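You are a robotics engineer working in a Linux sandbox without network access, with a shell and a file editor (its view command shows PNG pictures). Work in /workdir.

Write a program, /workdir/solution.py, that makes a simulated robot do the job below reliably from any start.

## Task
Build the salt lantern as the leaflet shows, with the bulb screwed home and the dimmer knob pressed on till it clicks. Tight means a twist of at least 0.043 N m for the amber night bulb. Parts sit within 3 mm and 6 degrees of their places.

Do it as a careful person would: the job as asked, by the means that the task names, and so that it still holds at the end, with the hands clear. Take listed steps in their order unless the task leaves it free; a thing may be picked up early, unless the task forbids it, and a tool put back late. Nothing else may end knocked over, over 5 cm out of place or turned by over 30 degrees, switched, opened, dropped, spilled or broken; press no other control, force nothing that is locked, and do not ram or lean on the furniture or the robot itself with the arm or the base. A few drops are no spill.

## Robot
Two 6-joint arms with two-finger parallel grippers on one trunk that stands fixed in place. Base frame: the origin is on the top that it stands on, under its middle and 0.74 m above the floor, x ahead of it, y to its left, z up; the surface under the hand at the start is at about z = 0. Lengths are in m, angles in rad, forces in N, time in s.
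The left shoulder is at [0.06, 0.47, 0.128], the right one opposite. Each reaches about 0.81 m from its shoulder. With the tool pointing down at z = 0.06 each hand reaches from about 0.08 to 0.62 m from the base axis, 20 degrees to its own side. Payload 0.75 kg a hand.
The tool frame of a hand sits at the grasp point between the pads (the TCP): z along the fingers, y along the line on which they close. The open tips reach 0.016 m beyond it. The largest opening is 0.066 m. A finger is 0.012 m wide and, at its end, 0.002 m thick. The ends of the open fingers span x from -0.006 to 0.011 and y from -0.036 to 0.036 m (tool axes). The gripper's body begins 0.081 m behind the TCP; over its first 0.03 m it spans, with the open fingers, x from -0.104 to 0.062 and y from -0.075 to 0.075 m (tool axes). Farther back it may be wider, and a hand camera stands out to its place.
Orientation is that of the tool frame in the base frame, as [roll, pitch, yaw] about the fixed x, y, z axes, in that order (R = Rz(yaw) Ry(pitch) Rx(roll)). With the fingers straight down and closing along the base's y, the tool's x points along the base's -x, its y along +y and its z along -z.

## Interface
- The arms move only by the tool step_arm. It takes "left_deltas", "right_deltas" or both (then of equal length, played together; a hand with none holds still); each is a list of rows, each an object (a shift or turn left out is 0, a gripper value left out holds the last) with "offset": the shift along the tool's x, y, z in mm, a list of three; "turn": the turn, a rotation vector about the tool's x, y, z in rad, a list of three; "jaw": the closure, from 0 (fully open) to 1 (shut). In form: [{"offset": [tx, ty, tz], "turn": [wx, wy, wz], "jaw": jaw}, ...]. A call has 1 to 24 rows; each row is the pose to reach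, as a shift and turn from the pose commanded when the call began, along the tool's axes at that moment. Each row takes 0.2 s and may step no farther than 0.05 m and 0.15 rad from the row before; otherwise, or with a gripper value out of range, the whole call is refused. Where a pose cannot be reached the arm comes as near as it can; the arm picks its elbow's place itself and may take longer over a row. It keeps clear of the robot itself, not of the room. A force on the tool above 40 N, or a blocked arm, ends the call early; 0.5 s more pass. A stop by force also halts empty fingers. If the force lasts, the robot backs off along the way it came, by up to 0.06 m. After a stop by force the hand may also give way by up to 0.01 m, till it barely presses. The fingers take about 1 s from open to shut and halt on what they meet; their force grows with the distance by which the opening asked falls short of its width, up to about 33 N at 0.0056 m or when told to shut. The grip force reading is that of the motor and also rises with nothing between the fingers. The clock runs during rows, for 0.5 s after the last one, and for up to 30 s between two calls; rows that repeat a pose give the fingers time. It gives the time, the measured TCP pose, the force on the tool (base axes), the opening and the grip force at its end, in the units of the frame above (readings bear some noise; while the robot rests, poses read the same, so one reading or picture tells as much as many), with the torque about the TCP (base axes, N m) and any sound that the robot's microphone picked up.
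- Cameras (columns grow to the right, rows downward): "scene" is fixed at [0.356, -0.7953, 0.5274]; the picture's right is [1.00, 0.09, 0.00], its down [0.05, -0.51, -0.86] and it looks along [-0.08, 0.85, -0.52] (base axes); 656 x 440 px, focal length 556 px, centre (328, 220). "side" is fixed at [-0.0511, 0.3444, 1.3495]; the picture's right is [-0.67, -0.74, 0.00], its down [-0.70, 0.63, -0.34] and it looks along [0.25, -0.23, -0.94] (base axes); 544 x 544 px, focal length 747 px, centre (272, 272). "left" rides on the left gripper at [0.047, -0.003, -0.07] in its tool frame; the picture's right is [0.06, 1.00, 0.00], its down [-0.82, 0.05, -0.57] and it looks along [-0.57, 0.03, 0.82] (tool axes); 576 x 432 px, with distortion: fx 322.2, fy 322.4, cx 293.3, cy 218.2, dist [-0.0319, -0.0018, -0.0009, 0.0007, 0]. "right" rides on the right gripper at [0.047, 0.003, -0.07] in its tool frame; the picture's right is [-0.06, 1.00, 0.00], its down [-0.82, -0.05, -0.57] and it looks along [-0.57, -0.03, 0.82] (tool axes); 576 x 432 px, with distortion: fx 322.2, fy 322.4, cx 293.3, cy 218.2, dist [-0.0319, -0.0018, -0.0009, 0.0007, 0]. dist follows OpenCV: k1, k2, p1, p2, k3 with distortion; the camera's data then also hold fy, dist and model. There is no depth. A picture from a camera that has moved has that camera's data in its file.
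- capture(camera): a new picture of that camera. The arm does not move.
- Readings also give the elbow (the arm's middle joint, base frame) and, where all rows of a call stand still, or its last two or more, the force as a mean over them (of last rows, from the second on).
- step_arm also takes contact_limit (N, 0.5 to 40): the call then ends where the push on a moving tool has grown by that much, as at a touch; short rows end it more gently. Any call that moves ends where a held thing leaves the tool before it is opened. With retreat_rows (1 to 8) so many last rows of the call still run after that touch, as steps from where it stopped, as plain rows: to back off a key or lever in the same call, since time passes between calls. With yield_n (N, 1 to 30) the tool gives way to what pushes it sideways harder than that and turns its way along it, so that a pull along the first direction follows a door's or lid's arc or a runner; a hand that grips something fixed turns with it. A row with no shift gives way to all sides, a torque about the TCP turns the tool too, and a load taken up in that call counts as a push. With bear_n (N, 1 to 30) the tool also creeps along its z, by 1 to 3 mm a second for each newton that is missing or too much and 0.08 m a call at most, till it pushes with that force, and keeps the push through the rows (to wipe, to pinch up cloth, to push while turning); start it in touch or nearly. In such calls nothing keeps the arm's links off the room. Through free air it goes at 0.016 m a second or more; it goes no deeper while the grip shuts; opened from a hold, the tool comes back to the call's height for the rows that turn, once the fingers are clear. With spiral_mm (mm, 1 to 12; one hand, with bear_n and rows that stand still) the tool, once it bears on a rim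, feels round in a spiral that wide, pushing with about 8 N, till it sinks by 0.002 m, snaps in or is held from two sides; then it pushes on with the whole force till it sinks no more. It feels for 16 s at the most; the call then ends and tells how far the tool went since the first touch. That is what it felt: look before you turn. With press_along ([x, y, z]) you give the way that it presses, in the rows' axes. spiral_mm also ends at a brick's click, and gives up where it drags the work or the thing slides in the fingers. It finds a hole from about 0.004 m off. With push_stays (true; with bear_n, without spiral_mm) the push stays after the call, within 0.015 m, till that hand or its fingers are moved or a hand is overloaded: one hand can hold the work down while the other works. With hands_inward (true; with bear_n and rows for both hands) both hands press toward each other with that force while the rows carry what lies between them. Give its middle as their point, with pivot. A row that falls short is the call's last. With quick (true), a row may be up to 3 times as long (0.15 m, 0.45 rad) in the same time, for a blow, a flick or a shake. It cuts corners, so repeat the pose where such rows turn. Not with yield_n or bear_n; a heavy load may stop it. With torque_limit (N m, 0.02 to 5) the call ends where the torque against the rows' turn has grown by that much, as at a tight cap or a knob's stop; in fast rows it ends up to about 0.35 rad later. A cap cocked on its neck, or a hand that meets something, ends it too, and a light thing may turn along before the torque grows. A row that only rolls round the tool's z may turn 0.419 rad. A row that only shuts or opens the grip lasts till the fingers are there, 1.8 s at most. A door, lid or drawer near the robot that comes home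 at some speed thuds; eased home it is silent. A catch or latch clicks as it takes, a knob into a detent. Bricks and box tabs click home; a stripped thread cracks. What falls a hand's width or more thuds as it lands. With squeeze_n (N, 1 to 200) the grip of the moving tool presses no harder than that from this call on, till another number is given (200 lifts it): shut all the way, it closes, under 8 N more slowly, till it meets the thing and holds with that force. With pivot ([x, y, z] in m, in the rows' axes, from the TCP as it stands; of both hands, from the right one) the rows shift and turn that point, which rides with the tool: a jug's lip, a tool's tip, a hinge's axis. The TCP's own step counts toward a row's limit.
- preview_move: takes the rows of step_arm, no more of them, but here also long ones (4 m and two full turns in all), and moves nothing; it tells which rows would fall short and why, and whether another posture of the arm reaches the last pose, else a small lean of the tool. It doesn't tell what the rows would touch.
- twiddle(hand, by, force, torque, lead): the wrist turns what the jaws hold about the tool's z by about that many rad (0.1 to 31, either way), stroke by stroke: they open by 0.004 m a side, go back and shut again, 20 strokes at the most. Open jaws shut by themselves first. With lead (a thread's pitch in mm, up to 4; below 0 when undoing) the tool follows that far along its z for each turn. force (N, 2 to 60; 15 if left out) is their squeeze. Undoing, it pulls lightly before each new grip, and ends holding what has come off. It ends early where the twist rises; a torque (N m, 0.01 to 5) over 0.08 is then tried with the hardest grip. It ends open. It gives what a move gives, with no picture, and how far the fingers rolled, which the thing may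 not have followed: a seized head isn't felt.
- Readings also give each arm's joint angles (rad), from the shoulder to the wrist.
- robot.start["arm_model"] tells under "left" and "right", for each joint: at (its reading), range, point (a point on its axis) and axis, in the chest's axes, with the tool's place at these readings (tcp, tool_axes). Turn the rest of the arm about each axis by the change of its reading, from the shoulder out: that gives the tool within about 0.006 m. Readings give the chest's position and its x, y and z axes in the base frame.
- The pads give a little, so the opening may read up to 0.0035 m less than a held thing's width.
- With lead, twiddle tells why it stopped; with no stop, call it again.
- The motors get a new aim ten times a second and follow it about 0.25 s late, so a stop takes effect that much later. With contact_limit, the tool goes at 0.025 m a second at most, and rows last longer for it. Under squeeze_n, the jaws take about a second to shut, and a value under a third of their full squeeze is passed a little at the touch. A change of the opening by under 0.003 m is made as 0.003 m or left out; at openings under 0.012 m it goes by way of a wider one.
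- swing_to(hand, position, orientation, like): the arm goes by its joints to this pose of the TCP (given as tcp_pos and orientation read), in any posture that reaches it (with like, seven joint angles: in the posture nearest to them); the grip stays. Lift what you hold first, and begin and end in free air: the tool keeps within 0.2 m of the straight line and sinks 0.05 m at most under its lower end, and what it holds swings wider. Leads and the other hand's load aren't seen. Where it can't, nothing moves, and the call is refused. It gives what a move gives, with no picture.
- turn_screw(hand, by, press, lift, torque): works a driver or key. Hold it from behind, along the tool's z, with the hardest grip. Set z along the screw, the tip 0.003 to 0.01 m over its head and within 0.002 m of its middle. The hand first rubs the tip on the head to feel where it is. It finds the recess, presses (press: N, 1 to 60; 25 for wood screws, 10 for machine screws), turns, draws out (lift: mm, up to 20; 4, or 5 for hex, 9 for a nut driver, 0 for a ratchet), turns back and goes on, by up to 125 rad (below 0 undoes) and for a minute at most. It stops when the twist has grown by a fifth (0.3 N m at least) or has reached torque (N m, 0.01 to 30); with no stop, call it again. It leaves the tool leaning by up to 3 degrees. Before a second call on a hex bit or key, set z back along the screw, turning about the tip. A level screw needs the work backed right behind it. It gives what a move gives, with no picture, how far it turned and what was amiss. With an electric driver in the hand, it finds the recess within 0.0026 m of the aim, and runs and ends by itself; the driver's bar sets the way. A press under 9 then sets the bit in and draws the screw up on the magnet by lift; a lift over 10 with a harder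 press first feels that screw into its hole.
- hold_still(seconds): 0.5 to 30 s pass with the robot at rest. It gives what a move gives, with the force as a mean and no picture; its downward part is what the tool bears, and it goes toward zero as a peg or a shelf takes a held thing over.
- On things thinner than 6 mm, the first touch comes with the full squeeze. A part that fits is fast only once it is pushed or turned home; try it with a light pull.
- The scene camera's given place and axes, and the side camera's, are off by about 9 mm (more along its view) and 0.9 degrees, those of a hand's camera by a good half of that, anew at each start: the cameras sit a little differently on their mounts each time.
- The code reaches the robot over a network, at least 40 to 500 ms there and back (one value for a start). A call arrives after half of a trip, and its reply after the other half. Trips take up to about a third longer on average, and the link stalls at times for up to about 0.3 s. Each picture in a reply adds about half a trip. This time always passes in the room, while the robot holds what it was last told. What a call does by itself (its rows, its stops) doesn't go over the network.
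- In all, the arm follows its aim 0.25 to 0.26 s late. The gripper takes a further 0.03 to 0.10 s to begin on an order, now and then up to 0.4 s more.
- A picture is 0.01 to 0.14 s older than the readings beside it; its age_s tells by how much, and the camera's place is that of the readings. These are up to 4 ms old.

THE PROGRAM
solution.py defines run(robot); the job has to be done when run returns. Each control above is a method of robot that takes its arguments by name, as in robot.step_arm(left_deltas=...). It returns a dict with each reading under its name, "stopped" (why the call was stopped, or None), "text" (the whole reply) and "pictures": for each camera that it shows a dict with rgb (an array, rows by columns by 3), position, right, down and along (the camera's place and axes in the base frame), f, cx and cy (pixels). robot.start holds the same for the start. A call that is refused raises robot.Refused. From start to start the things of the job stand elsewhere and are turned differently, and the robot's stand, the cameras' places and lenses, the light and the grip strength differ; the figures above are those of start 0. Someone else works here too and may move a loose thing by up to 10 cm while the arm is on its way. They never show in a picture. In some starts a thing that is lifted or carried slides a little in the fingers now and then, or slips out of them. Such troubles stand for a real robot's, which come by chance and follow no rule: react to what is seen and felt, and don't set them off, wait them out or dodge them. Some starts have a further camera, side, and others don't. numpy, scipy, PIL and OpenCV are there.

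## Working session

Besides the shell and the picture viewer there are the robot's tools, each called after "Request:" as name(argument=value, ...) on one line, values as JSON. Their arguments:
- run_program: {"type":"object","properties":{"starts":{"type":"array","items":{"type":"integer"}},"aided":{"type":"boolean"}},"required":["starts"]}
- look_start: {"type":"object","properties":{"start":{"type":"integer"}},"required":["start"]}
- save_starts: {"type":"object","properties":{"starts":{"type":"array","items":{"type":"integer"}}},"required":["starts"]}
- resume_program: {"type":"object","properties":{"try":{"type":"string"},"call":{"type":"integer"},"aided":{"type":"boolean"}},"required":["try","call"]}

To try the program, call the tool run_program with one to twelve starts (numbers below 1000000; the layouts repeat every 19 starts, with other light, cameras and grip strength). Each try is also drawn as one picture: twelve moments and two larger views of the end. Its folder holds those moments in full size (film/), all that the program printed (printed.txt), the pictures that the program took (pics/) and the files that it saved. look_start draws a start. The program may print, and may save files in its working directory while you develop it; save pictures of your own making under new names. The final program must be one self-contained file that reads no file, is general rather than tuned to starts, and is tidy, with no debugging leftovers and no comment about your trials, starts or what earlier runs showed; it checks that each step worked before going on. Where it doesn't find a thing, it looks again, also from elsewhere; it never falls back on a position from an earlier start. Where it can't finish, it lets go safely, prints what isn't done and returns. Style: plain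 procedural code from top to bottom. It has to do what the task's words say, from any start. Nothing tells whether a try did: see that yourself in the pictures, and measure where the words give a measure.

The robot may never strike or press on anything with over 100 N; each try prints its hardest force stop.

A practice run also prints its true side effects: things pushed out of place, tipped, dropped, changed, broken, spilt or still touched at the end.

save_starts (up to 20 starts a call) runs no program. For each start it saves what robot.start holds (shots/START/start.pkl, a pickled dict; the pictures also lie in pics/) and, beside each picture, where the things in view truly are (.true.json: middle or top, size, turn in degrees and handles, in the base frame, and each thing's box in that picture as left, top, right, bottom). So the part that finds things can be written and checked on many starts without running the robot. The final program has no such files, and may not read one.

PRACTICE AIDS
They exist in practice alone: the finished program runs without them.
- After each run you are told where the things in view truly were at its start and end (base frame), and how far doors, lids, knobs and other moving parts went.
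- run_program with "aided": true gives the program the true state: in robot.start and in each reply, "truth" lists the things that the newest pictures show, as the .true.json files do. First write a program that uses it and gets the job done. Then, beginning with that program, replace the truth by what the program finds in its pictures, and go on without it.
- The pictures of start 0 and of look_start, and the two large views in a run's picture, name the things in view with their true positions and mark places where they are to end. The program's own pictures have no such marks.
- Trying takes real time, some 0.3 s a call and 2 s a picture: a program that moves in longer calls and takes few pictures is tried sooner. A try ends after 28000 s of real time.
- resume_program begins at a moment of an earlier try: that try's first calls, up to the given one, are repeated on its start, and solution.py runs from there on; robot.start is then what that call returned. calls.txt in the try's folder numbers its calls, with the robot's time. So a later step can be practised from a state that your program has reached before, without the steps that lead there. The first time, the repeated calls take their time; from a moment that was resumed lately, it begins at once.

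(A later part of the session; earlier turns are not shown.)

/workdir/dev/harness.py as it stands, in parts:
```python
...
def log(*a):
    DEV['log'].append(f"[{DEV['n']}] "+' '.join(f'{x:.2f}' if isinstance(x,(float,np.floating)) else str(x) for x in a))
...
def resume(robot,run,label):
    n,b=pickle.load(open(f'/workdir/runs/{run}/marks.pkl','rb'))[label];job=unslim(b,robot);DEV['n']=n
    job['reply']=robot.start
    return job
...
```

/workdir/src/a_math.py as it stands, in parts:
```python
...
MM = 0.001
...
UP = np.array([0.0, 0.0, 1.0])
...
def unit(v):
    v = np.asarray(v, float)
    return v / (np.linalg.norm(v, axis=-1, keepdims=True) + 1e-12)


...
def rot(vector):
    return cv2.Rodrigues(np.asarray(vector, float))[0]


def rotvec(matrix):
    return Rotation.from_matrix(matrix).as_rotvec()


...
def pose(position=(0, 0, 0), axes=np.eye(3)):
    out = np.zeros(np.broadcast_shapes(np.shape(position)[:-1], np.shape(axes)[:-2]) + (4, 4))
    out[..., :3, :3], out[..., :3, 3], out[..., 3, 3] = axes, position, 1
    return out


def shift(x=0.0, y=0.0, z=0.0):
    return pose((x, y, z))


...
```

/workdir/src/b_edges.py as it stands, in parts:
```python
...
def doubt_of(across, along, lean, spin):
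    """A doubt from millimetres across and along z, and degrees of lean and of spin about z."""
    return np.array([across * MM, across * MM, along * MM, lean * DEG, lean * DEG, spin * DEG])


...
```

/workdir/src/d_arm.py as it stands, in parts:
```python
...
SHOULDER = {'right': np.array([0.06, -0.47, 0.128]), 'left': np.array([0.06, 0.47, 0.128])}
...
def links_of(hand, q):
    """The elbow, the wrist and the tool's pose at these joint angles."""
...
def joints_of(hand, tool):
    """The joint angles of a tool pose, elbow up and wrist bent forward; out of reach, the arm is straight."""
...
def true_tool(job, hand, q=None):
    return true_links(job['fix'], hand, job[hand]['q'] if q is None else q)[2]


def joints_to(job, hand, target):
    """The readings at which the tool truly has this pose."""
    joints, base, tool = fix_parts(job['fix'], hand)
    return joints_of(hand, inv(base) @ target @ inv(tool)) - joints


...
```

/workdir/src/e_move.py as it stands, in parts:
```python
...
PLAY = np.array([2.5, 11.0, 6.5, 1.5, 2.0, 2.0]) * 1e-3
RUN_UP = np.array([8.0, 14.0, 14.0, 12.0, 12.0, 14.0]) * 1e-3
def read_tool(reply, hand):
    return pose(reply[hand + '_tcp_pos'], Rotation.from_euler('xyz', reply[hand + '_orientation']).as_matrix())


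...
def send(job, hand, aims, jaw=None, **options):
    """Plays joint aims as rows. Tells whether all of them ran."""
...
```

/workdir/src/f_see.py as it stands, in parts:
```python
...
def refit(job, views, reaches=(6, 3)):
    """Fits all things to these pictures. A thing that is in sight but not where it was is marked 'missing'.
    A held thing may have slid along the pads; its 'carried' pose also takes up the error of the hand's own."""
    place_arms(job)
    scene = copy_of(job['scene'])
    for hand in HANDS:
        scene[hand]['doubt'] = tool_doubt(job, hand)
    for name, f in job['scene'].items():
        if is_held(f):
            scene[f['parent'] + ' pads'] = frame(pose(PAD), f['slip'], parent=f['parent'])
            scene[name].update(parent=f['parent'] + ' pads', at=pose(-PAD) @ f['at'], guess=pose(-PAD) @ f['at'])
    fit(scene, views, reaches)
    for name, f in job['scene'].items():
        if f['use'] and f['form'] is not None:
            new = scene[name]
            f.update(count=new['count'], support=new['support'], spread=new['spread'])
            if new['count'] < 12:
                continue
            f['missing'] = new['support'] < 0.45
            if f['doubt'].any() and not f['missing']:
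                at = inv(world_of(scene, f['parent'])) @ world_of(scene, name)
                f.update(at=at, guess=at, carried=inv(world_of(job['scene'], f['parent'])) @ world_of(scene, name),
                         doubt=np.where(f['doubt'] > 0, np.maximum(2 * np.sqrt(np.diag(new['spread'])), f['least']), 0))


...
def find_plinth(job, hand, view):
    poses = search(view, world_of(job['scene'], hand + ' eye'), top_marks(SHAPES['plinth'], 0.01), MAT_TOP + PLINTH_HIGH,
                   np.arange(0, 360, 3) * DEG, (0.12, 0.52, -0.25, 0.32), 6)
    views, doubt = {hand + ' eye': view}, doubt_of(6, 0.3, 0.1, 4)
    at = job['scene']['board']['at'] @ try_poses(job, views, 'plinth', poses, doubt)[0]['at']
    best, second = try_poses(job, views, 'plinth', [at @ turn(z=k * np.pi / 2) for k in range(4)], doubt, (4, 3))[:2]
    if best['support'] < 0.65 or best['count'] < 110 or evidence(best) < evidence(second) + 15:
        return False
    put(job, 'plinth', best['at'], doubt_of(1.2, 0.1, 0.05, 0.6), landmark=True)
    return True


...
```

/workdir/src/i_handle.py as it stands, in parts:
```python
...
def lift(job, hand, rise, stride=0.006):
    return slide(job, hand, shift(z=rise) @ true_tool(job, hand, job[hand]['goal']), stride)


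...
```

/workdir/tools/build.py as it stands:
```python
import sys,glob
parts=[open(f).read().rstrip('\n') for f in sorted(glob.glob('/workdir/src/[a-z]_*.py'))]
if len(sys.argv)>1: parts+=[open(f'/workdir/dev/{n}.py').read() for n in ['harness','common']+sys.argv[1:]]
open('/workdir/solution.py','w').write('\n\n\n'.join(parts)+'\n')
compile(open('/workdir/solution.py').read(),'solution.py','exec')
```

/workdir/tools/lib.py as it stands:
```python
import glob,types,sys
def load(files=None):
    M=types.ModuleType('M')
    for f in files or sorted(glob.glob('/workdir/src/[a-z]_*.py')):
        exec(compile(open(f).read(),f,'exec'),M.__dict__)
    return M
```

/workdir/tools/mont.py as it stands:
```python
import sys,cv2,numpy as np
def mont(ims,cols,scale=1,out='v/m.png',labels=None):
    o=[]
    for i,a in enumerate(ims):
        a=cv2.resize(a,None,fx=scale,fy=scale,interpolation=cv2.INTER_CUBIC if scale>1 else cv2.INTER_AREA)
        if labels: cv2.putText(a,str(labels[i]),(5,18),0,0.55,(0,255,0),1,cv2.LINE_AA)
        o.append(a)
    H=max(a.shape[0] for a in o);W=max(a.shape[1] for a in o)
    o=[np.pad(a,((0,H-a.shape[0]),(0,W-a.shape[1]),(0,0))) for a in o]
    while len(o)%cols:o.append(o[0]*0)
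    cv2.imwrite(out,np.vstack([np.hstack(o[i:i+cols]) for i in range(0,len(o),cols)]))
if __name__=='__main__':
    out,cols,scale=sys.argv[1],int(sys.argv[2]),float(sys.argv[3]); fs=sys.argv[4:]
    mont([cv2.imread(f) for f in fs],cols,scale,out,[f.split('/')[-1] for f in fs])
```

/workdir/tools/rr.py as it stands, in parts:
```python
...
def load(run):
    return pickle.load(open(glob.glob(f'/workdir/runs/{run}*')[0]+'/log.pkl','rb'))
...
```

View /workdir/v/a.png

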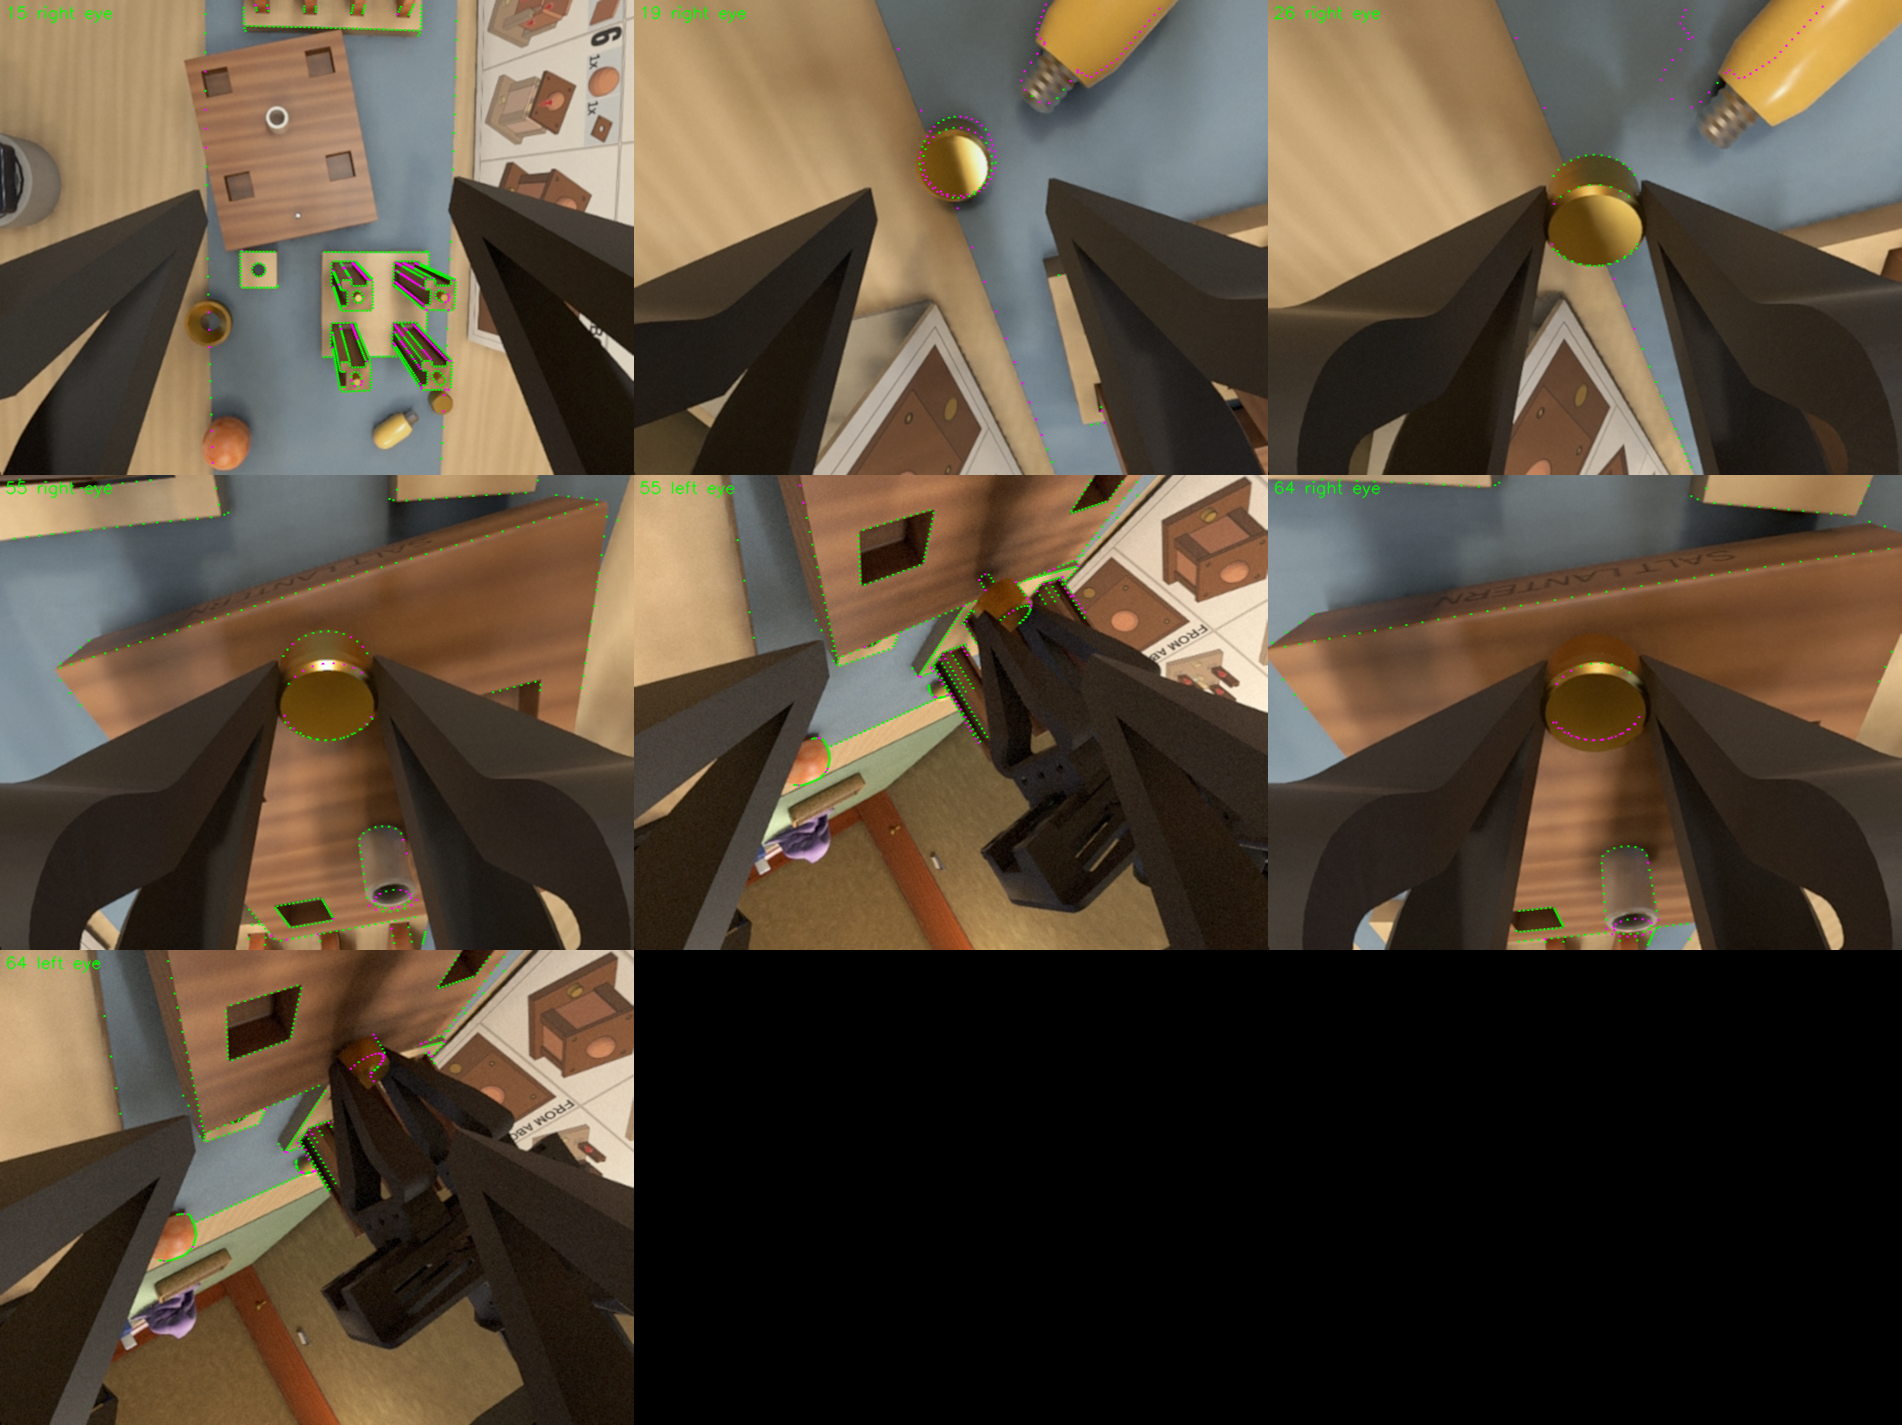

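```bash
cd /workdir; cat > tools/stiff.py <<'E'
import sys;sys.path.insert(0,'tools')
from rr import *
np.set_printoptions(precision=2)
def jac(hand,q):
    T=links_of(hand,q)[2];J=np.zeros((6,6))
    for i in range(6):
        U=links_of(hand,q+1e-6*np.eye(6)[i])[2];J[:3,i]=(U[:3,3]-T[:3,3])/1e-6;J[3:,i]=rotvec(U[:3,:3]@T[:3,:3].T)/1e-6
    return J
def track(run,hand):
    D=load(run);out=[];A=None
    for n,name,kw,r in D['calls']:
        if name=='swing_to' and kw['hand']==hand: A=pose(kw['position'],Rotation.from_euler('xyz',kw['orientation']).as_matrix())
        elif name=='step_arm' and hand+'_deltas' in kw and A is not None:
            row=kw[hand+'_deltas'][-1];A=A@pose(np.array(row['offset'])*MM,rot(row['turn']))
            q=joints_of(hand,read_tool(r,hand));a=joints_of(hand,A);W=np.r_[r[hand+'_force'],r[hand+'_wrist_torque']]
            out.append((n,q,a,W,jac(hand,q).T@W))
    return out
if __name__=='__main__':
  for run in sys.argv[1:]:
    for n,q,a,W,tau in track(run,'right'):
        if n>33: print(n,'dq',((q-a)*1e3).round(0),'tau',tau,'F',W[:3])
E
python3 tools/stiff.py 009_start0 009_start1
```

```text
36 dq [ 0.  3.  8.  5. -2.  1.] tau [ 0.47  0.04 -0.15  0.17 -0.09  0.03] F [-0.5  1.3  0. ]
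39 dq [ 3. -0. 13. -0. -4.  6.] tau [-0.67 -0.98 -0.61 -0.25  0.01 -0.  ] F [1.4 0.1 2. ]
42 dq [1. 6. 1. 3. 4. 5.] tau [-0.14 -0.45 -0.33 -0.   -0.   -0.01] F [0.5 0.5 1. ]
43 dq [ 4.  3.  8. -2.  1. 10.] tau [ 0.63 -0.7  -0.54  0.27 -0.07  0.02] F [-0.8  1.3  1.4]
44 dq [-1.  6.  3.  5.  4.  1.] tau [-0.3  -0.09 -0.14 -0.11 -0.02 -0.01] F [0.8 0.4 0.3]
45 dq [ 1. 11. -4.  3.  6.  1.] tau [-0.01  0.    0.33 -0.02  0.27  0.01] F [-0.6 -1.5  0.1]
46 dq [ 2.  8.  2.  4. -0. -1.] tau [-0.04 -0.71 -0.42  0.03  0.05 -0.  ] F [0.2 0.3 1.5]
47 dq [ 2. 10.  1.  3.  2.  5.] tau [-0.04 -0.76 -0.64  0.01 -0.12  0.03] F [0.5 1.2 1.5]
50 dq [4. 8. 2. 0. 1. 2.] tau [ 0.47 -1.82 -1.24  0.15 -0.21  0.  ] F [-0.4  1.4  3.3]
51 dq [ 4.  8. -3.  0.  6.  2.] tau [ 0.38 -0.98 -1.14  0.12 -0.5   0.02] F [0.4 3.  1.6]
52 dq [ 4.  8. -3.  0.  6.  3.] tau [-0.06 -1.57 -1.13 -0.02 -0.19  0.02] F [0.6 1.3 2.9]
53 dq [ 3.  3. -9.  3. 14. -1.] tau [ 0.53 -6.24 -3.59  0.21 -0.06 -0.01] F [-0.5  1.4 11.8]
54 dq [ 3. -6. -7.  3. 16.  0.] tau [ 0.47 -7.88 -3.46  0.18  0.85 -0.03] F [-2.1 -3.  15.5]
55 dq [  3. -21. -13.   2.  29.  -1.] tau [  0.23 -10.17  -2.52   0.1    2.89  -0.1 ] F [ -5.2 -12.2  21.4]
56 dq [  4. -36. -13.   4.  35.   2.] tau [  0.19 -15.81  -5.17   0.21   3.5   -0.01] F [ -5.7 -13.2  33. ]
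34 dq [ 0.  8.  1.  4. -0. -0.] tau [-0.19 -0.87 -0.67 -0.04 -0.08  0.01] F [0.8 0.6 1.8]
35 dq [ 7.  7. -2.  1.  4.  5.] tau [ 0.04 -0.81 -0.61  0.02 -0.09  0.01] F [0.3 0.7 1.6]
36 dq [3. 2. 7. 3. 1. 0.] tau [-0.15 -0.24 -0.33 -0.03 -0.15  0.01] F [0.7 0.6 0.4]
37 dq [3. 5. 0. 4. 4. 0.] tau [ 0.42 -0.28 -0.31  0.15 -0.08 -0.  ] F [-0.3  1.1  0.6]
40 dq [ 2.  7.  6.  3. -5.  4.] tau [-0.51 -0.48 -0.4  -0.13 -0.06  0.01] F [1.2 0.1 1. ]
41 dq [ 4.  5.  9. -2. -4.  1.] tau [-0.19 -0.39 -0.35  0.01 -0.06  0.03] F [0.6 0.4 0.8]
42 dq [4. 7. 4. 2. 2. 6.] tau [ 0.27 -0.55 -0.38  0.11  0.   -0.  ] F [-0.2  0.7  1.2]
43 dq [ 2.  9.  8.  2. -4. -1.] tau [ 1.02 -2.43 -2.12  0.41 -0.57  0.01] F [0.  3.9 4.5]
44 dq [ 4.  6. 10.  2. -4.  8.] tau [ 0.01 -0.77 -0.56  0.03 -0.04  0.02] F [0.3 0.6 1.6]
45 dq [  4.   2.  17.   3. -10.   3.] tau [ 0.11 -0.36 -0.4   0.06 -0.09  0.02] F [0.3 1.  0.8]
48 dq [ 4.  3. 13. -3. -7.  2.] tau [-0.05 -0.53 -0.32 -0.04  0.05  0.02] F [0.2 0.2 1.2]
49 dq [ 4. 10. -0. -4.  3.  6.] tau [ 0.02 -0.23  0.11 -0.01  0.18  0.04] F [-0.7 -0.9  0.5]
50 dq [  6.  12. -10.  -2.  11.   5.] tau [-0.36 -0.83 -0.68 -0.15 -0.11  0.  ] F [1.2 0.6 1.7]
51 dq [ 2.  6.  7. -4. -4. -0.] tau [ 0.28 -0.1   0.09  0.04  0.1  -0.02] F [-0.8 -0.3  0.2]
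52 dq [ 5.  7.  0. -3.  2.  3.] tau [ 0.04  0.06 -0.2  -0.04 -0.15 -0.03] F [ 0.6  1.  -0.1]
53 dq [ 1.  7.  3. -1. -2. -1.] tau [-0.07 -0.83 -0.82 -0.07 -0.24 -0.06] F [1.1 1.3 1.6]
56 dq [ 3. 30. -5. -5.  6.  2.] tau [-0.23 -0.42 -1.41 -0.11 -0.95 -0.03] F [3.1 4.  0.3]
57 dq [ 3.  4.  5. -3. -9.  1.] tau [ 0.06 -1.43 -1.28  0.08 -0.48 -0.01] F [0.8 1.5 2.3]
58 dq [ 3.  3.  1. -4. -3.  2.] tau [ 0.14 -1.33 -1.68  0.06 -0.72 -0.03] F [1.9 3.5 2.2]
59 dq [ 3. -2. -4. -4.  5.  4.] tau [ 0.13 -5.17 -3.03  0.16 -0.04  0.01] F [ 0.1  0.7 10.2]
60 dq [ 3. -8. -9. -2. 13.  3.] tau [-0.13 -8.02 -3.76  0.09  0.77  0.02] F [-1.3 -2.5 16.5]
61 dq [  5. -19.  -6.  -2.  11.   2.] tau [ 0.21 -9.84 -4.82  0.08  0.72 -0.  ] F [-1.7 -2.  20.1]
62 dq [  5. -33. -14.  -2.  28.  10.] tau [  0.   -15.78  -5.81  -0.29   2.7    0.15] F [ -6.6 -10.2  33.4]
```

```bash
cd /workdir; cat > /tmp/s.py <<'E'
import sys;sys.path.insert(0,'tools')
from stiff import *
for run in('009_start0','009_start1'):
    tr=[t for t in track(run,'right') if 33<t[0]<54];T0=links_of('right',tr[-4][1])[2];D=load(run)
    rad=unit((T0[:3,3]-SHOULDER['right'])*(1,1,0));R=np.column_stack([rad,np.cross(UP,rad),UP])
    for n,q,a,W,tau in tr:
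        f=lambda q:(lambda T:np.r_[(T[:3,3]-T0[:3,3])@R*1e3,rotvec(T[:3,:3]@T0[:3,:3].T)@R*1e3])(links_of('right',q)[2])
        c=[c for c in D['calls'] if c[0]==n][0];nx=[c for c in D['calls'] if c[0]==n+1][0]
        j=np.array(c[3]['right_joint angles'])[[0,1,3,4,5,6]]
        print(n,len(c[2]['right_deltas']),'aim',f(a).round(1),'got',f(q).round(1),'joints',j.tolist(),c[3]['time'])
E
python3 /tmp/s.py; python3 - <<'E'
import sys;sys.path.insert(0,'/workdir/tools')
from rr import *
D=load('009_start1');c=[c for c in D['calls'] if c[0]==44][0];print(c[3]['text']);print(np.array([r['offset']+[1e3*x for x in r['turn']] for r in c[2]['right_deltas']]))
E
```

```text
36 4 aim [  2.4  -1.1   7.3  -0.  -21.6 -25.9] got [  0.4  -0.    3.5   4.6 -12.2 -27.8] joints [1.19, 0.702, 1.056, -0.01, 1.401, 2.234] 68.0
39 4 aim [  1.5  -2.    7.4  -9.6 -11.7 -24.9] got [ -0.9  -0.6   3.7 -10.2  -3.6 -27.7] joints [1.196, 0.703, 1.052, -0.024, 1.412, 2.241] 70.2
42 4 aim [  2.   -2.4   7.1  -5.4  -6.3 -23.3] got [  0.6  -1.3   3.5  -2.8   4.6 -28.1] joints [1.19, 0.716, 1.03, -0.017, 1.428, 2.236] 72.4
43 4 aim [  1.1  -2.1   7.   -8.6  -9.1 -21.4] got [ -1.2  -0.4   3.4 -11.    2.  -26.8] joints [1.196, 0.707, 1.049, -0.026, 1.417, 2.241] 74.0
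44 4 aim [  1.5  -2.4   7.   -6.2  -9.2 -21.1] got [ -0.4  -2.    3.2  -1.2   3.4 -24.1] joints [1.19, 0.712, 1.038, -0.016, 1.422, 2.232] 75.5
45 4 aim [  1.5  -1.8   7.1  -8.6 -10.  -22.1] got [  0.6  -0.9   2.4  -6.2   3.4 -23. ] joints [1.192, 0.716, 1.035, -0.021, 1.421, 2.234] 77.0
46 4 aim [  1.1  -1.9   7.6  -8.5 -10.8 -23.7] got [  0.    0.2   2.8  -4.2  -0.6 -20.9] joints [1.194, 0.709, 1.044, -0.019, 1.415, 2.234] 78.4
47 4 aim [  0.9  -2.5   8.   -9.4  -9.6 -26.4] got [ -0.5  -0.9   2.2  -7.    4.  -30. ] joints [1.194, 0.712, 1.042, -0.023, 1.421, 2.241] 79.9
50 6 aim [  1.2  -2.1   4.7  -0.2 -10.9  -1.3] got [0. 0. 0. 0. 0. 0.] joints [1.192, 0.712, 1.047, -0.016, 1.41, 2.211] 82.5
51 5 aim [  1.2  -2.1   1.7  -0.2 -10.9  -1.1] got [ 0.2 -0.  -1.5 -0.   0.   0. ] joints [1.192, 0.714, 1.051, -0.014, 1.405, 2.21] 84.1
52 6 aim [  1.3  -2.1  -2.3  -0.1 -10.9  -0.9] got [ 0.2 -0.  -5.5 -0.   0.  -0. ] joints [1.192, 0.717, 1.058, -0.014, 1.395, 2.21] 86.0
53 6 aim [  1.3  -2.1  -7.3  -0.1 -10.9  -0.7] got [ 0.8 -0.  -6.3  2.6 -3.2  2. ] joints [1.192, 0.717, 1.059, -0.014, 1.389, 2.208] 87.8
34 4 aim [  2.4  -3.5   3.3 -24.8 -30.1 -36.8] got [  1.6  -2.6  -1.3 -20.9 -20.6 -37.5] joints [1.023, 0.623, 1.178, -0.019, 1.386, -0.44] 65.3
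35 4 aim [ -0.4  -2.2   1.7 -28.5 -20.2 -39.3] got [ -1.2   1.5  -1.3 -28.1 -10.8 -37.2] joints [1.033, 0.621, 1.183, -0.026, 1.393, -0.428] 66.9
36 4 aim [ -0.4  -3.5   0.9 -26.8 -20.2 -40.7] got [ -2.5  -1.2  -1.9 -23.6 -10.7 -38.5] joints [1.026, 0.616, 1.194, -0.023, 1.388, -0.435] 68.5
37 4 aim [  0.3  -3.6   0.4 -27.3 -20.2 -41.5] got [ -0.9  -1.2  -2.3 -23.7 -10.7 -39.5] joints [1.026, 0.623, 1.185, -0.023, 1.389, -0.433] 70.1
40 4 aim [ -0.3  -3.6   0.4 -30.1 -19.3 -45.4] got [ -1.1  -1.8  -4.6 -27.3 -12.4 -48.2] joints [1.026, 0.625, 1.189, -0.024, 1.384, -0.424] 72.7
41 4 aim [ -0.6  -2.9   2.6 -29.3 -16.6 -40.6] got [ -2.4  -1.2  -2.6 -31.4  -6.8 -37.1] joints [1.03, 0.62, 1.19, -0.031, 1.391, -0.429] 74.3
42 4 aim [ -0.1  -2.9   2.8 -26.8 -18.1 -43.8] got [ -1.8  -0.7  -1.6 -25.9  -6.2 -46.4] joints [1.028, 0.623, 1.182, -0.024, 1.398, -0.424] 75.9
43 4 aim [  0.1  -3.2   2.4 -27.1 -19.9 -42.3] got [ -1.7  -2.   -4.2 -25.4  -7.2 -39.4] joints [1.026, 0.625, 1.189, -0.024, 1.388, -0.435] 77.5
44 4 aim [  0.3  -2.8   3.3 -27.6 -21.2 -44.3] got [ -1.8  -0.4  -2.6 -26.4  -9.7 -48.3] joints [1.03, 0.62, 1.19, -0.024, 1.388, -0.422] 79.1
45 4 aim [  0.5  -3.1   3.5 -27.7 -21.3 -41.8] got [ -2.2  -0.4  -2.4 -25.  -12.5 -41.4] joints [1.028, 0.616, 1.196, -0.023, 1.384, -0.431] 80.6
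48 4 aim [  0.7  -3.2   3.6  -0.2 -11.3  -0.7] got [-1.6 -2.  -1.7 -3.5 -1.9  2.2] joints [1.018, 0.627, 1.175, -0.003, 1.403, -0.49] 83.3
49 4 aim [  0.7  -2.6   3.2   2.4 -10.6  -3.7] got [-0.5 -1.3 -1.9 -1.4  2.7 -5. ] joints [1.019, 0.635, 1.161, -0.002, 1.414, -0.482] 84.8
50 4 aim [  0.2  -2.6   3.    2.6 -12.6  -1.6] got [0. 0. 0. 0. 0. 0.] joints [1.021, 0.632, 1.161, -0.002, 1.414, -0.485] 86.4
51 4 aim [ -0.6  -3.3   1.9   2.2 -13.2  -2. ] got [-2.2 -3.1 -3.3 -1.7 -3.2  1.2] joints [1.016, 0.625, 1.185, -0.003, 1.395, -0.49] 88.0
52 4 aim [ -0.3  -2.5   2.5   2.6 -12.2  -3. ] got [-1.2 -0.6 -1.  -0.8 -2.7  0.1] joints [1.019, 0.627, 1.173, -0.002, 1.405, -0.485] 89.6
53 4 aim [ -0.5  -2.9   1.9   2.5 -11.4  -3.4] got [-1.3 -2.4 -2.3  1.9 -3.5 -1. ] joints [1.016, 0.627, 1.178, 0.0, 1.4, -0.489] 91.1
time: 79.1
left_tcp_pos: [0.2448, 0.0381, 0.0984]
left_orientation: [2.475, 0.637, 1.634]
left_force: [-0.3, 0.8, 0.1]
left_wrist_torque: [-0.01, -0.02, 0.06]
left_finger_gap: 0.066
left_gripper_force: 0.0
left_joint angles: [1.41, 0.192, 0.0, 2.049, -1.283, 0.637, 1.122]
left_elbow: [0.0778, 0.356, 0.4111]
right_tcp_pos: [0.3235, -0.0414, 0.0672]
right_orientation: [3.14, -0.061, -1.686]
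right_force: [0.3, 0.6, 1.6]
right_wrist_torque: [-0.05, 0.06, -0.02]
right_finger_gap: 0.0248
right_gripper_force: 30.1
right_joint angles: [1.03, 0.62, 0.0, 1.19, -0.024, 1.388, -0.422]
right_elbow: [0.1749, -0.279, 0.3379]
right joints allow a turn about the tool's z of: [3.491, -2.618]
chest position: [-0.0001, -0.0001, 0.1282]
chest axes: [[1.0, 0.0, 0.0], [0.0, 1.0, 0.0], [0.0, 0.0, 1.0]]
[[ -6.8   6.9 -35.5   7.2 -49.9  11.1]
 [ -6.8   6.9 -35.5   7.2 -49.9  11.1]
 [ -0.2   0.3  -0.9   0.9  -1.    2. ]
 [ -0.2   0.3  -0.9   0.9  -1.    2. ]]
```

```bash
cd /workdir; python3 - <<'E'
s=open('src/f_see.py').read()
s=s.replace("doubt=np.where(f['doubt'] > 0, np.maximum(2 * np.sqrt(np.diag(new['spread'])), f['least']), 0))","doubt=np.minimum(f['doubt'], np.maximum(2 * np.sqrt(np.diag(new['spread'])), f['least'])))")
s=s.replace("doubt_of(6, 0.3, 0.1, 4)","doubt_of(6, 0, 0, 4)").replace("doubt_of(1.2, 0.1, 0.05, 0.6)","doubt_of(1.2, 0, 0, 0.6)")
open('src/f_see.py','w').write(s)
E
cat > dev/e3.py <<'E'
def experiment(robot):
    job=resume(robot,'009_start1','hover');sc=job['scene'];hand='right';arm=job[hand]
    lift(job,hand,.02);T0=true_tool(job,hand,arm['goal']);rad=unit((T0[:3,3]-SHOULDER[hand])*(1,1,0));R=np.column_stack([rad,np.cross(UP,rad),UP])
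    f=lambda:(lambda T:np.r_[(T[:3,3]-T0[:3,3])@R*1e3,rotvec(T[:3,:3]@T0[:3,:3].T)@R*1e3])(true_tool(job,hand))
    goal=arm['goal'];b=joints_to(job,hand,shift(z=.008)@T0);sg=np.where(b>=goal-1e-4,1,-1);log('dir',(b-goal)*1e3)
    aim=goal+np.array([-3,-7,0,0,0,0])*1e-3
    for label,back,parts in(('slow6',RUN_UP+2*PLAY,[.6,.4,.25,.12,.04,0]),('slow12',RUN_UP+2*PLAY,np.linspace(.7,0,12)),('short',RUN_UP/2+2*PLAY,np.linspace(.6,0,6)),('tiny',2*PLAY,np.linspace(.6,0,6))):
        out=[]
        for k in range(6):
            d=(b-goal)+sg*back
            send(job,hand,[aim+d,aim+d]+[aim+d*p for p in parts]+[aim]);out.append(np.r_[f(),(arm['q']-aim)*1e3])
        log(label,'\n',np.array(out))
    for j in(0,1,2,4):
        out=[]
        for x in list(range(0,41,5))+list(range(35,-41,-5))+list(range(-35,1,5)):
            a=aim+np.eye(6)[j]*x*1e-3*(.5 if j==0 else 1)*(1 if j!=1 else 1)-np.eye(6)[1]*.03;send(job,hand,[a,a]);out.append((arm['q']-a)[j]*1e3)
        log('sweep',j,np.round(out).astype(int).tolist())
E
python3 tools/build.py e3
```

```text
(no output)
```

Request:
resume_program(try="009_start1", call=55, aided=true)

```text
start 1: the program ran to its end; ended at 320 s after 157 calls; force stops 0; side effects: lan knob is still touched; picture: runs/010_start1/film.png
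truly, at the start (base frame, m): lantern plinth middle [0.304, 0.042, 0.034], turned 12.0 degrees; brass reflector middle [0.218, -0.157, 0.012], turned -29.0 degrees; grooved post middle [0.371, -0.1, 0.069], turned -90.0 degrees; grooved post middle [0.371, -0.17, 0.069], turned -90.0 degrees; grooved post middle [0.441, -0.1, 0.069], turned -90.0 degrees; grooved post middle [0.441, -0.17, 0.069], turned -90.0 degrees; salt tile middle [0.281, 0.225, 0.056], turned -90.0 degrees; salt tile middle [0.331, 0.225, 0.056], turned -90.0 degrees; salt tile middle [0.381, 0.225, 0.056], turned -90.0 degrees; salt tile middle [0.431, 0.225, 0.056], turned -90.0 degrees; lantern roof middle [0.336, 0.385, 0.026], turned -90.0 degrees; salt dome middle [0.237, -0.296, 0.027], turned -46.0 degrees; amber night bulb middle [0.434, -0.283, 0.019], turned 44.0 degrees; brass dimmer knob middle [0.488, -0.254, 0.014], turned -160.0 degrees; project board middle [0.356, 0.05, 0.011], turned -90.0 degrees; lantern leaflet middle [0.618, 0.028, 0.133], turned -90.0 degrees
truly, at the end (base frame, m): lantern plinth middle [0.304, 0.041, 0.034], turned 12.0 degrees; brass reflector middle [0.218, -0.157, 0.012], turned -29.0 degrees; grooved post middle [0.371, -0.1, 0.069], turned -90.0 degrees; grooved post middle [0.371, -0.17, 0.069], turned -90.0 degrees; grooved post middle [0.441, -0.1, 0.069], turned -90.0 degrees; grooved post middle [0.441, -0.17, 0.069], turned -90.0 degrees; salt tile middle [0.281, 0.225, 0.056], turned -90.0 degrees; salt tile middle [0.331, 0.225, 0.056], turned -90.0 degrees; salt tile middle [0.381, 0.225, 0.056], turned -90.0 degrees; salt tile middle [0.431, 0.225, 0.056], turned -90.0 degrees; lantern roof middle [0.336, 0.385, 0.026], turned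 -90.0 degrees; salt dome middle [0.237, -0.296, 0.027], turned -46.0 degrees; amber night bulb middle [0.426, -0.271, 0.019], turned 126.0 degrees; brass dimmer knob middle [0.32, -0.038, 0.082], turned -150.0 degrees; project board middle [0.356, 0.05, 0.011], turned -90.0 degrees; lantern leaflet middle [0.618, 0.028, 0.133], turned -90.0 degrees
```

```bash
cd /workdir; cat $(ls -d runs/* | tail -1)/log.txt
```

```text
[56] dir [  0.1  -4.9 -18.3  -0.1  23.3   0.7]
[62] slow6 
 [[-1.4  1.  -0.5 -0.5  0.3  1.4  5.   1.7 10.8 -0.4 -5.2  0.6]
 [-2.5 -0.2 -2.9 -0.1  8.4 -0.8  2.7  5.7 12.3 -0.2 -2.7  0.5]
 [-0.7 -0.  -1.2  5.2  2.1 -0.8  0.9  6.6  4.7  5.2 -2.1 -2.2]
 [-0.9 -0.3 -0.7 -1.7  3.1 -2.5  3.1  6.   4.  -1.7 -0.1  2.9]
 [-2.  -0.1 -1.4  2.6  3.  -1.8  1.8  2.5 12.7  2.7 -5.1  0. ]
 [-1.3 -0.2 -0.2 -0.5  0.3 -0.6  2.8  1.9  9.4 -0.4 -4.1  0.4]]
[68] slow12 
 [[-1.7 -0.7 -2.9  0.6  6.5  1.2  1.3  7.5  9.1  0.5 -3.  -3.1]
 [-1.6 -0.3 -1.5  1.   2.2 -5.7  1.9  3.3 11.5  1.1 -5.7  4.3]
 [-0.9  0.3 -0.3  1.9  0.4 -2.7  2.9  3.7  7.   1.9 -3.4  2.1]
 [-1.   1.   0.4  2.   0.5 -5.6  4.1  3.   5.9  2.2 -1.5  6.3]
 [-0.6 -0.2 -1.2  0.1  4.  -3.6  2.6  8.4  1.7  0.1  0.8  3.1]
 [-1.1  0.6 -1.1  1.4  1.3 -1.7  3.6  4.3  8.4  1.5 -4.4  1.9]]
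[74] short 
 [[-0.9 -1.1  0.  -3.7 -0.3  1.5  2.3  3.1  6.7 -3.7 -3.  -1.7]
 [-0.3 -0.2 -0.3 -1.3 -0.1 -0.5  3.1  5.9  2.8 -1.3 -1.9  0.8]
 [-1.2 -0.9 -2.4 -1.   1.2 -1.7  1.5  4.7 12.1 -0.9 -8.6  0.2]
 [-0.4 -0.2 -1.2 -3.8  0.9 -3.5  4.   6.9  4.1 -3.8 -3.4  5. ]
 [-0.7 -0.1 -0.7 -0.3  0.4 -3.6  2.9  4.9  5.9 -0.2 -3.5  3.4]
 [-1.1  0.1  0.9 -2.  -0.5 -3.5  4.   1.5  6.3 -2.  -1.5  4.7]]
[80] tiny 
 [[-1.8  0.4 -0.5 -0.3  0.4 -3.7  3.8  0.3 13.2 -0.2 -6.2  4.4]
 [-0.7 -0.1  0.4 -0.3 -1.8 -3.6  2.9  2.4  6.8 -0.2 -4.1  3.3]
 [-1.1 -0.5 -0.6  0.1 -0.5 -3.7  1.9  2.3 10.   0.2 -6.   2.4]
 [-1.1 -0.7 -1.4  0.1 -0.5 -3.7  1.6  2.8 11.9  0.1 -8.3  2.1]
 [-1.1 -0.3 -1.5 -0.3  0.5 -5.7  2.5  3.6 10.9 -0.1 -7.2  5. ]
 [-1.4 -0.4 -1.7 -0.7  1.4 -5.7  2.4  3.5 11.9 -0.6 -7.1  5. ]]
[113] sweep 0 [2, -1, -1, -1, -1, -2, -3, -3, -3, -1, 1, 3, 3, 4, 5, 4, 4, 2, 3, 3, 3, 3, 5, 5, 5, 2, 0, -3, -4, -3, -5, -4, -4]
[146] sweep 1 [19, 15, 9, 6, 3, 1, 7, 6, 3, 9, 16, 21, 26, 30, 36, 39, 38, 32, 33, 37, 35, 34, 36, 34, 37, 31, 25, 22, 15, 10, 9, 10, 13]
[179] sweep 2 [9, 3, 0, 3, -2, 0, 1, 3, -2, 8, 13, 9, 9, 12, 14, 21, 6, 10, 7, 12, 16, 22, 22, 17, 17, 13, 9, 6, 7, 5, 0, 1, 2]
[212] sweep 4 [-3, -7, -6, -1, -6, 4, -2, -9, -2, 3, -5, 1, 6, -2, 3, -4, 2, -3, 2, -2, 2, 8, 1, 7, -1, -6, 0, -5, -2, -7, -4, -7, -5]
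[212] END cpu 0.83
```

```bash
cd /workdir; cat > dev/e3.py <<'E'
def experiment(robot):
    job=resume(robot,'009_start1','hover');sc=job['scene'];hand='right';arm=job[hand]
    lift(job,hand,.05);A=links_of(hand,arm['aim'])[2];rad=unit((A[:3,3]-SHOULDER[hand])*(1,1,0));R=np.column_stack([rad,np.cross(UP,rad),UP])
    def go(ps):
        send(job,hand,[joints_of(hand,pose(R@np.array(p)*MM)@A) for p in ps]);T=links_of(hand,arm['q'])[2]
        return np.r_[(T[:3,3]-A[:3,3])@R*1e3-ps[-1],rotvec(T[:3,:3]@A[:3,:3].T)@R*1e3]
    log('still\n',np.array([go([(0,0,0)]*2) for k in range(4)]).T)
    log('down 2 rest1\n',np.array([go([(0,0,-z)]*2) for z in range(2,21,2)]).T)
    log('down 2 rest4\n',np.array([go([(0,0,-z)]*5) for z in range(22,41,2)]).T)
    log('radial\n',np.array([go([(x,0,-40)]*2) for x in np.r_[.5:4.1:.5,3.5:-4.1:-.5]]).T)
    log('tang\n',np.array([go([(-4,x,-40)]*2) for x in np.r_[.5:4.1:.5,3.5:-4.1:-.5]]).T)
    log('still\n',np.array([go([(-4,-4,-40)]*2) for k in range(4)]).T)
    log('updown\n',np.array([go([(-4,-4,-25)]*2+[(-4,-4,-z) for z in(28,31,34,36,38,39,40,40)]) for k in range(8)]).T)
E
python3 tools/build.py e3
```

```text
(no output)
```

Request:
resume_program(try="009_start1", call=55, aided=true)

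```text
start 1: the program ran to its end; ended at 213 s after 85 calls; force stops 0; side effects: lan knob is still touched; picture: runs/011_start1/film.png
truly, at the start (base frame, m): lantern plinth middle [0.304, 0.042, 0.034], turned 12.0 degrees; brass reflector middle [0.218, -0.157, 0.012], turned -29.0 degrees; grooved post middle [0.371, -0.1, 0.069], turned -90.0 degrees; grooved post middle [0.371, -0.17, 0.069], turned -90.0 degrees; grooved post middle [0.441, -0.1, 0.069], turned -90.0 degrees; grooved post middle [0.441, -0.17, 0.069], turned -90.0 degrees; salt tile middle [0.281, 0.225, 0.056], turned -90.0 degrees; salt tile middle [0.331, 0.225, 0.056], turned -90.0 degrees; salt tile middle [0.381, 0.225, 0.056], turned -90.0 degrees; salt tile middle [0.431, 0.225, 0.056], turned -90.0 degrees; lantern roof middle [0.336, 0.385, 0.026], turned -90.0 degrees; salt dome middle [0.237, -0.296, 0.027], turned -46.0 degrees; amber night bulb middle [0.434, -0.283, 0.019], turned 44.0 degrees; brass dimmer knob middle [0.488, -0.254, 0.014], turned -160.0 degrees; project board middle [0.356, 0.05, 0.011], turned -90.0 degrees; lantern leaflet middle [0.618, 0.028, 0.133], turned -90.0 degrees
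truly, at the end (base frame, m): lantern plinth middle [0.304, 0.041, 0.034], turned 12.0 degrees; brass reflector middle [0.218, -0.157, 0.012], turned -29.0 degrees; grooved post middle [0.371, -0.1, 0.069], turned -90.0 degrees; grooved post middle [0.371, -0.17, 0.069], turned -90.0 degrees; grooved post middle [0.441, -0.1, 0.069], turned -90.0 degrees; grooved post middle [0.441, -0.17, 0.069], turned -90.0 degrees; salt tile middle [0.281, 0.225, 0.056], turned -90.0 degrees; salt tile middle [0.331, 0.225, 0.056], turned -90.0 degrees; salt tile middle [0.381, 0.225, 0.056], turned -90.0 degrees; salt tile middle [0.431, 0.225, 0.056], turned -90.0 degrees; lantern roof middle [0.336, 0.385, 0.026], turned -90.0 degrees; salt dome middle [0.237, -0.296, 0.027], turned -46.0 degrees; amber night bulb middle [0.426, -0.271, 0.019], turned 126.0 degrees; brass dimmer knob middle [0.321, -0.04, 0.074], turned -148.0 degrees; project board middle [0.356, 0.05, 0.011], turned -90.0 degrees; lantern leaflet middle [0.618, 0.028, 0.133], turned -90.0 degrees
```

```bash
cd /workdir; cat $(ls -d runs/* | tail -1)/log.txt
```

```text
[60] still
 [[ -3.2  -3.1  -2.9  -2.8]
 [ -0.1  -0.   -0.   -0.1]
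 [-22.2 -21.7 -21.4 -20.9]
 [  1.    1.9   1.9   1. ]
 [ 47.6  45.8  45.8  43.1]
 [  5.    4.    4.    5.1]]
[70] down 2 rest1
 [[ -2.8  -1.8  -2.   -2.   -2.3  -2.1  -2.4  -2.4  -1.9  -2.8]
 [ -0.1   0.2  -0.2  -0.   -0.1  -0.1  -0.2  -0.2  -0.2  -0.2]
 [-18.4 -16.3 -16.1 -15.5 -15.7 -14.3 -13.9 -13.5 -11.9 -12.6]
 [  1.    1.6   1.6   1.7   1.7   0.4   1.2   1.3   1.3   2.2]
 [ 43.1  37.7  37.7  35.5  35.5  31.5  34.2  31.9  27.5  30.2]
 [  5.1   4.2   4.2   3.3   3.3   3.4   3.3   3.4   3.5   3.4]]
[80] down 2 rest4
 [[ -1.9  -2.1  -2.7  -2.3  -2.4  -2.6  -2.8  -2.6  -2.2  -2.2]
 [ -0.2   0.    0.2  -0.   -0.2  -0.2  -0.3  -0.4  -0.   -0.2]
 [-10.6 -10.2 -10.5  -9.2  -9.   -8.5  -8.4  -7.   -5.8  -5.4]
 [  1.8   1.8   1.8   1.9   1.9   2.8   1.9   1.9   2.4   1.5]
 [ 26.6  26.6  26.6  22.1  22.1  20.3  19.9  19.9  16.7  16.3]
 [  3.5   3.5   3.5   3.6   3.6   3.6   3.6   3.6   3.7   3.7]]
[104] radial
 [[ -2.8  -3.4  -3.9  -4.4  -4.8  -4.8  -5.1  -4.7  -4.2  -3.7  -3.2  -2.9  -2.6  -2.5  -2.6  -2.2  -1.9  -2.2  -2.4  -2.4  -2.   -2.6  -2.3  -3.1]
 [ -0.2  -0.2  -0.2  -0.2  -0.   -0.1  -0.1  -0.   -0.   -0.   -0.   -0.1  -0.2  -0.2  -0.1  -0.2  -0.2  -0.2  -0.4  -0.4  -0.4  -0.5  -0.5  -0.4]
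 [ -5.7  -6.1  -6.2  -6.3  -7.3  -8.2  -8.1  -8.   -8.   -8.   -8.1  -8.5  -9.3 -10.2 -11.2 -11.3 -11.4 -12.3 -13.7 -14.6 -14.5 -16.2 -16.1 -17.2]
 [  2.4   1.5   1.5   1.5   0.6   2.8   2.8   2.8   2.8   2.8   2.8   1.9   1.9   2.7   1.8   1.8   0.9   2.2   2.2   2.1   2.1   2.1   2.1   2.5]
 [ 16.7  18.5  18.5  18.5  20.3  20.3  20.3  20.3  20.3  20.3  20.3  22.1  22.1  24.8  26.6  26.6  28.3  27.9  30.2  32.4  32.4  36.9  36.9  40.4]
 [  3.7   3.6   3.6   3.6   3.6   3.6   3.6   3.6   3.6   3.6   3.6   3.6   3.6   3.5   3.5   3.5   3.5   3.4   3.4   3.3   3.3   3.2   3.2   3.1]]
[128] tang
 [[ -3.3  -3.4  -3.4  -3.6  -3.6  -3.6  -3.6  -3.6  -3.5  -3.4  -3.5  -3.5  -3.6  -3.5  -3.5  -3.5  -3.5  -3.4  -3.4  -3.5  -3.6  -3.5  -3.5  -3.6]
 [ -0.9  -1.4  -1.8  -2.3  -2.6  -2.9  -3.4  -3.8  -3.1  -2.5  -2.   -1.5  -1.   -0.5   0.    0.5   1.2   1.6   1.9   1.    1.5   1.8   2.3   1.8]
 [-17.1 -17.  -16.9 -16.8 -16.6 -16.5 -16.3 -16.2 -16.  -15.8 -15.6 -15.5 -15.5 -15.4 -15.2 -15.1 -14.6 -14.5 -14.3 -14.5 -14.4 -14.3 -14.1 -13.9]
 [  3.4   1.7   1.7   1.7   1.7   1.7   1.7   1.7   2.6   2.6   2.6   2.6   2.6   0.8   1.3   1.3   1.3   1.3   1.2   2.1   2.1   2.1   2.1   2.1]
 [ 38.7  37.7  37.7  37.7  37.7  37.7  37.7  37.7  36.   36.   36.   36.   36.   35.1  34.2  34.2  34.2  34.2  34.2  32.4  32.4  32.4  32.4  32.4]
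 [  3.1   1.2   1.2   1.2   1.2   1.2   1.2   1.2  -0.8   1.2   1.2   1.2   1.2   1.3   1.3   1.3   1.3   1.3   3.3   3.3   3.3   3.3   3.3   3.3]]
[132] still
 [[ -3.6  -3.6  -3.6  -3.7]
 [  1.8   1.7   1.7   1.6]
 [-13.9 -13.9 -13.8 -13.8]
 [  2.1   2.1   2.1   2.1]
 [ 32.4  32.4  32.4  32.4]
 [  3.3   3.3   3.3   3.3]]
[140] updown
 [[ -1.5  -2.   -2.6  -1.7  -2.3  -2.4  -1.9  -2.6]
 [  1.4   1.4   1.4   1.4   1.4   1.3   1.    1.1]
 [-10.3 -10.6 -11.9  -9.8 -10.6 -10.3  -9.8 -10.4]
 [  1.8   1.8   4.    2.7   2.7   2.7   1.9   2.7]
 [ 26.6  26.6  26.6  24.8  24.8  24.8  22.1  24.8]
 [  3.5   3.5   3.4   1.5   1.5   1.5   1.6   1.5]]
[140] END cpu 0.94
```

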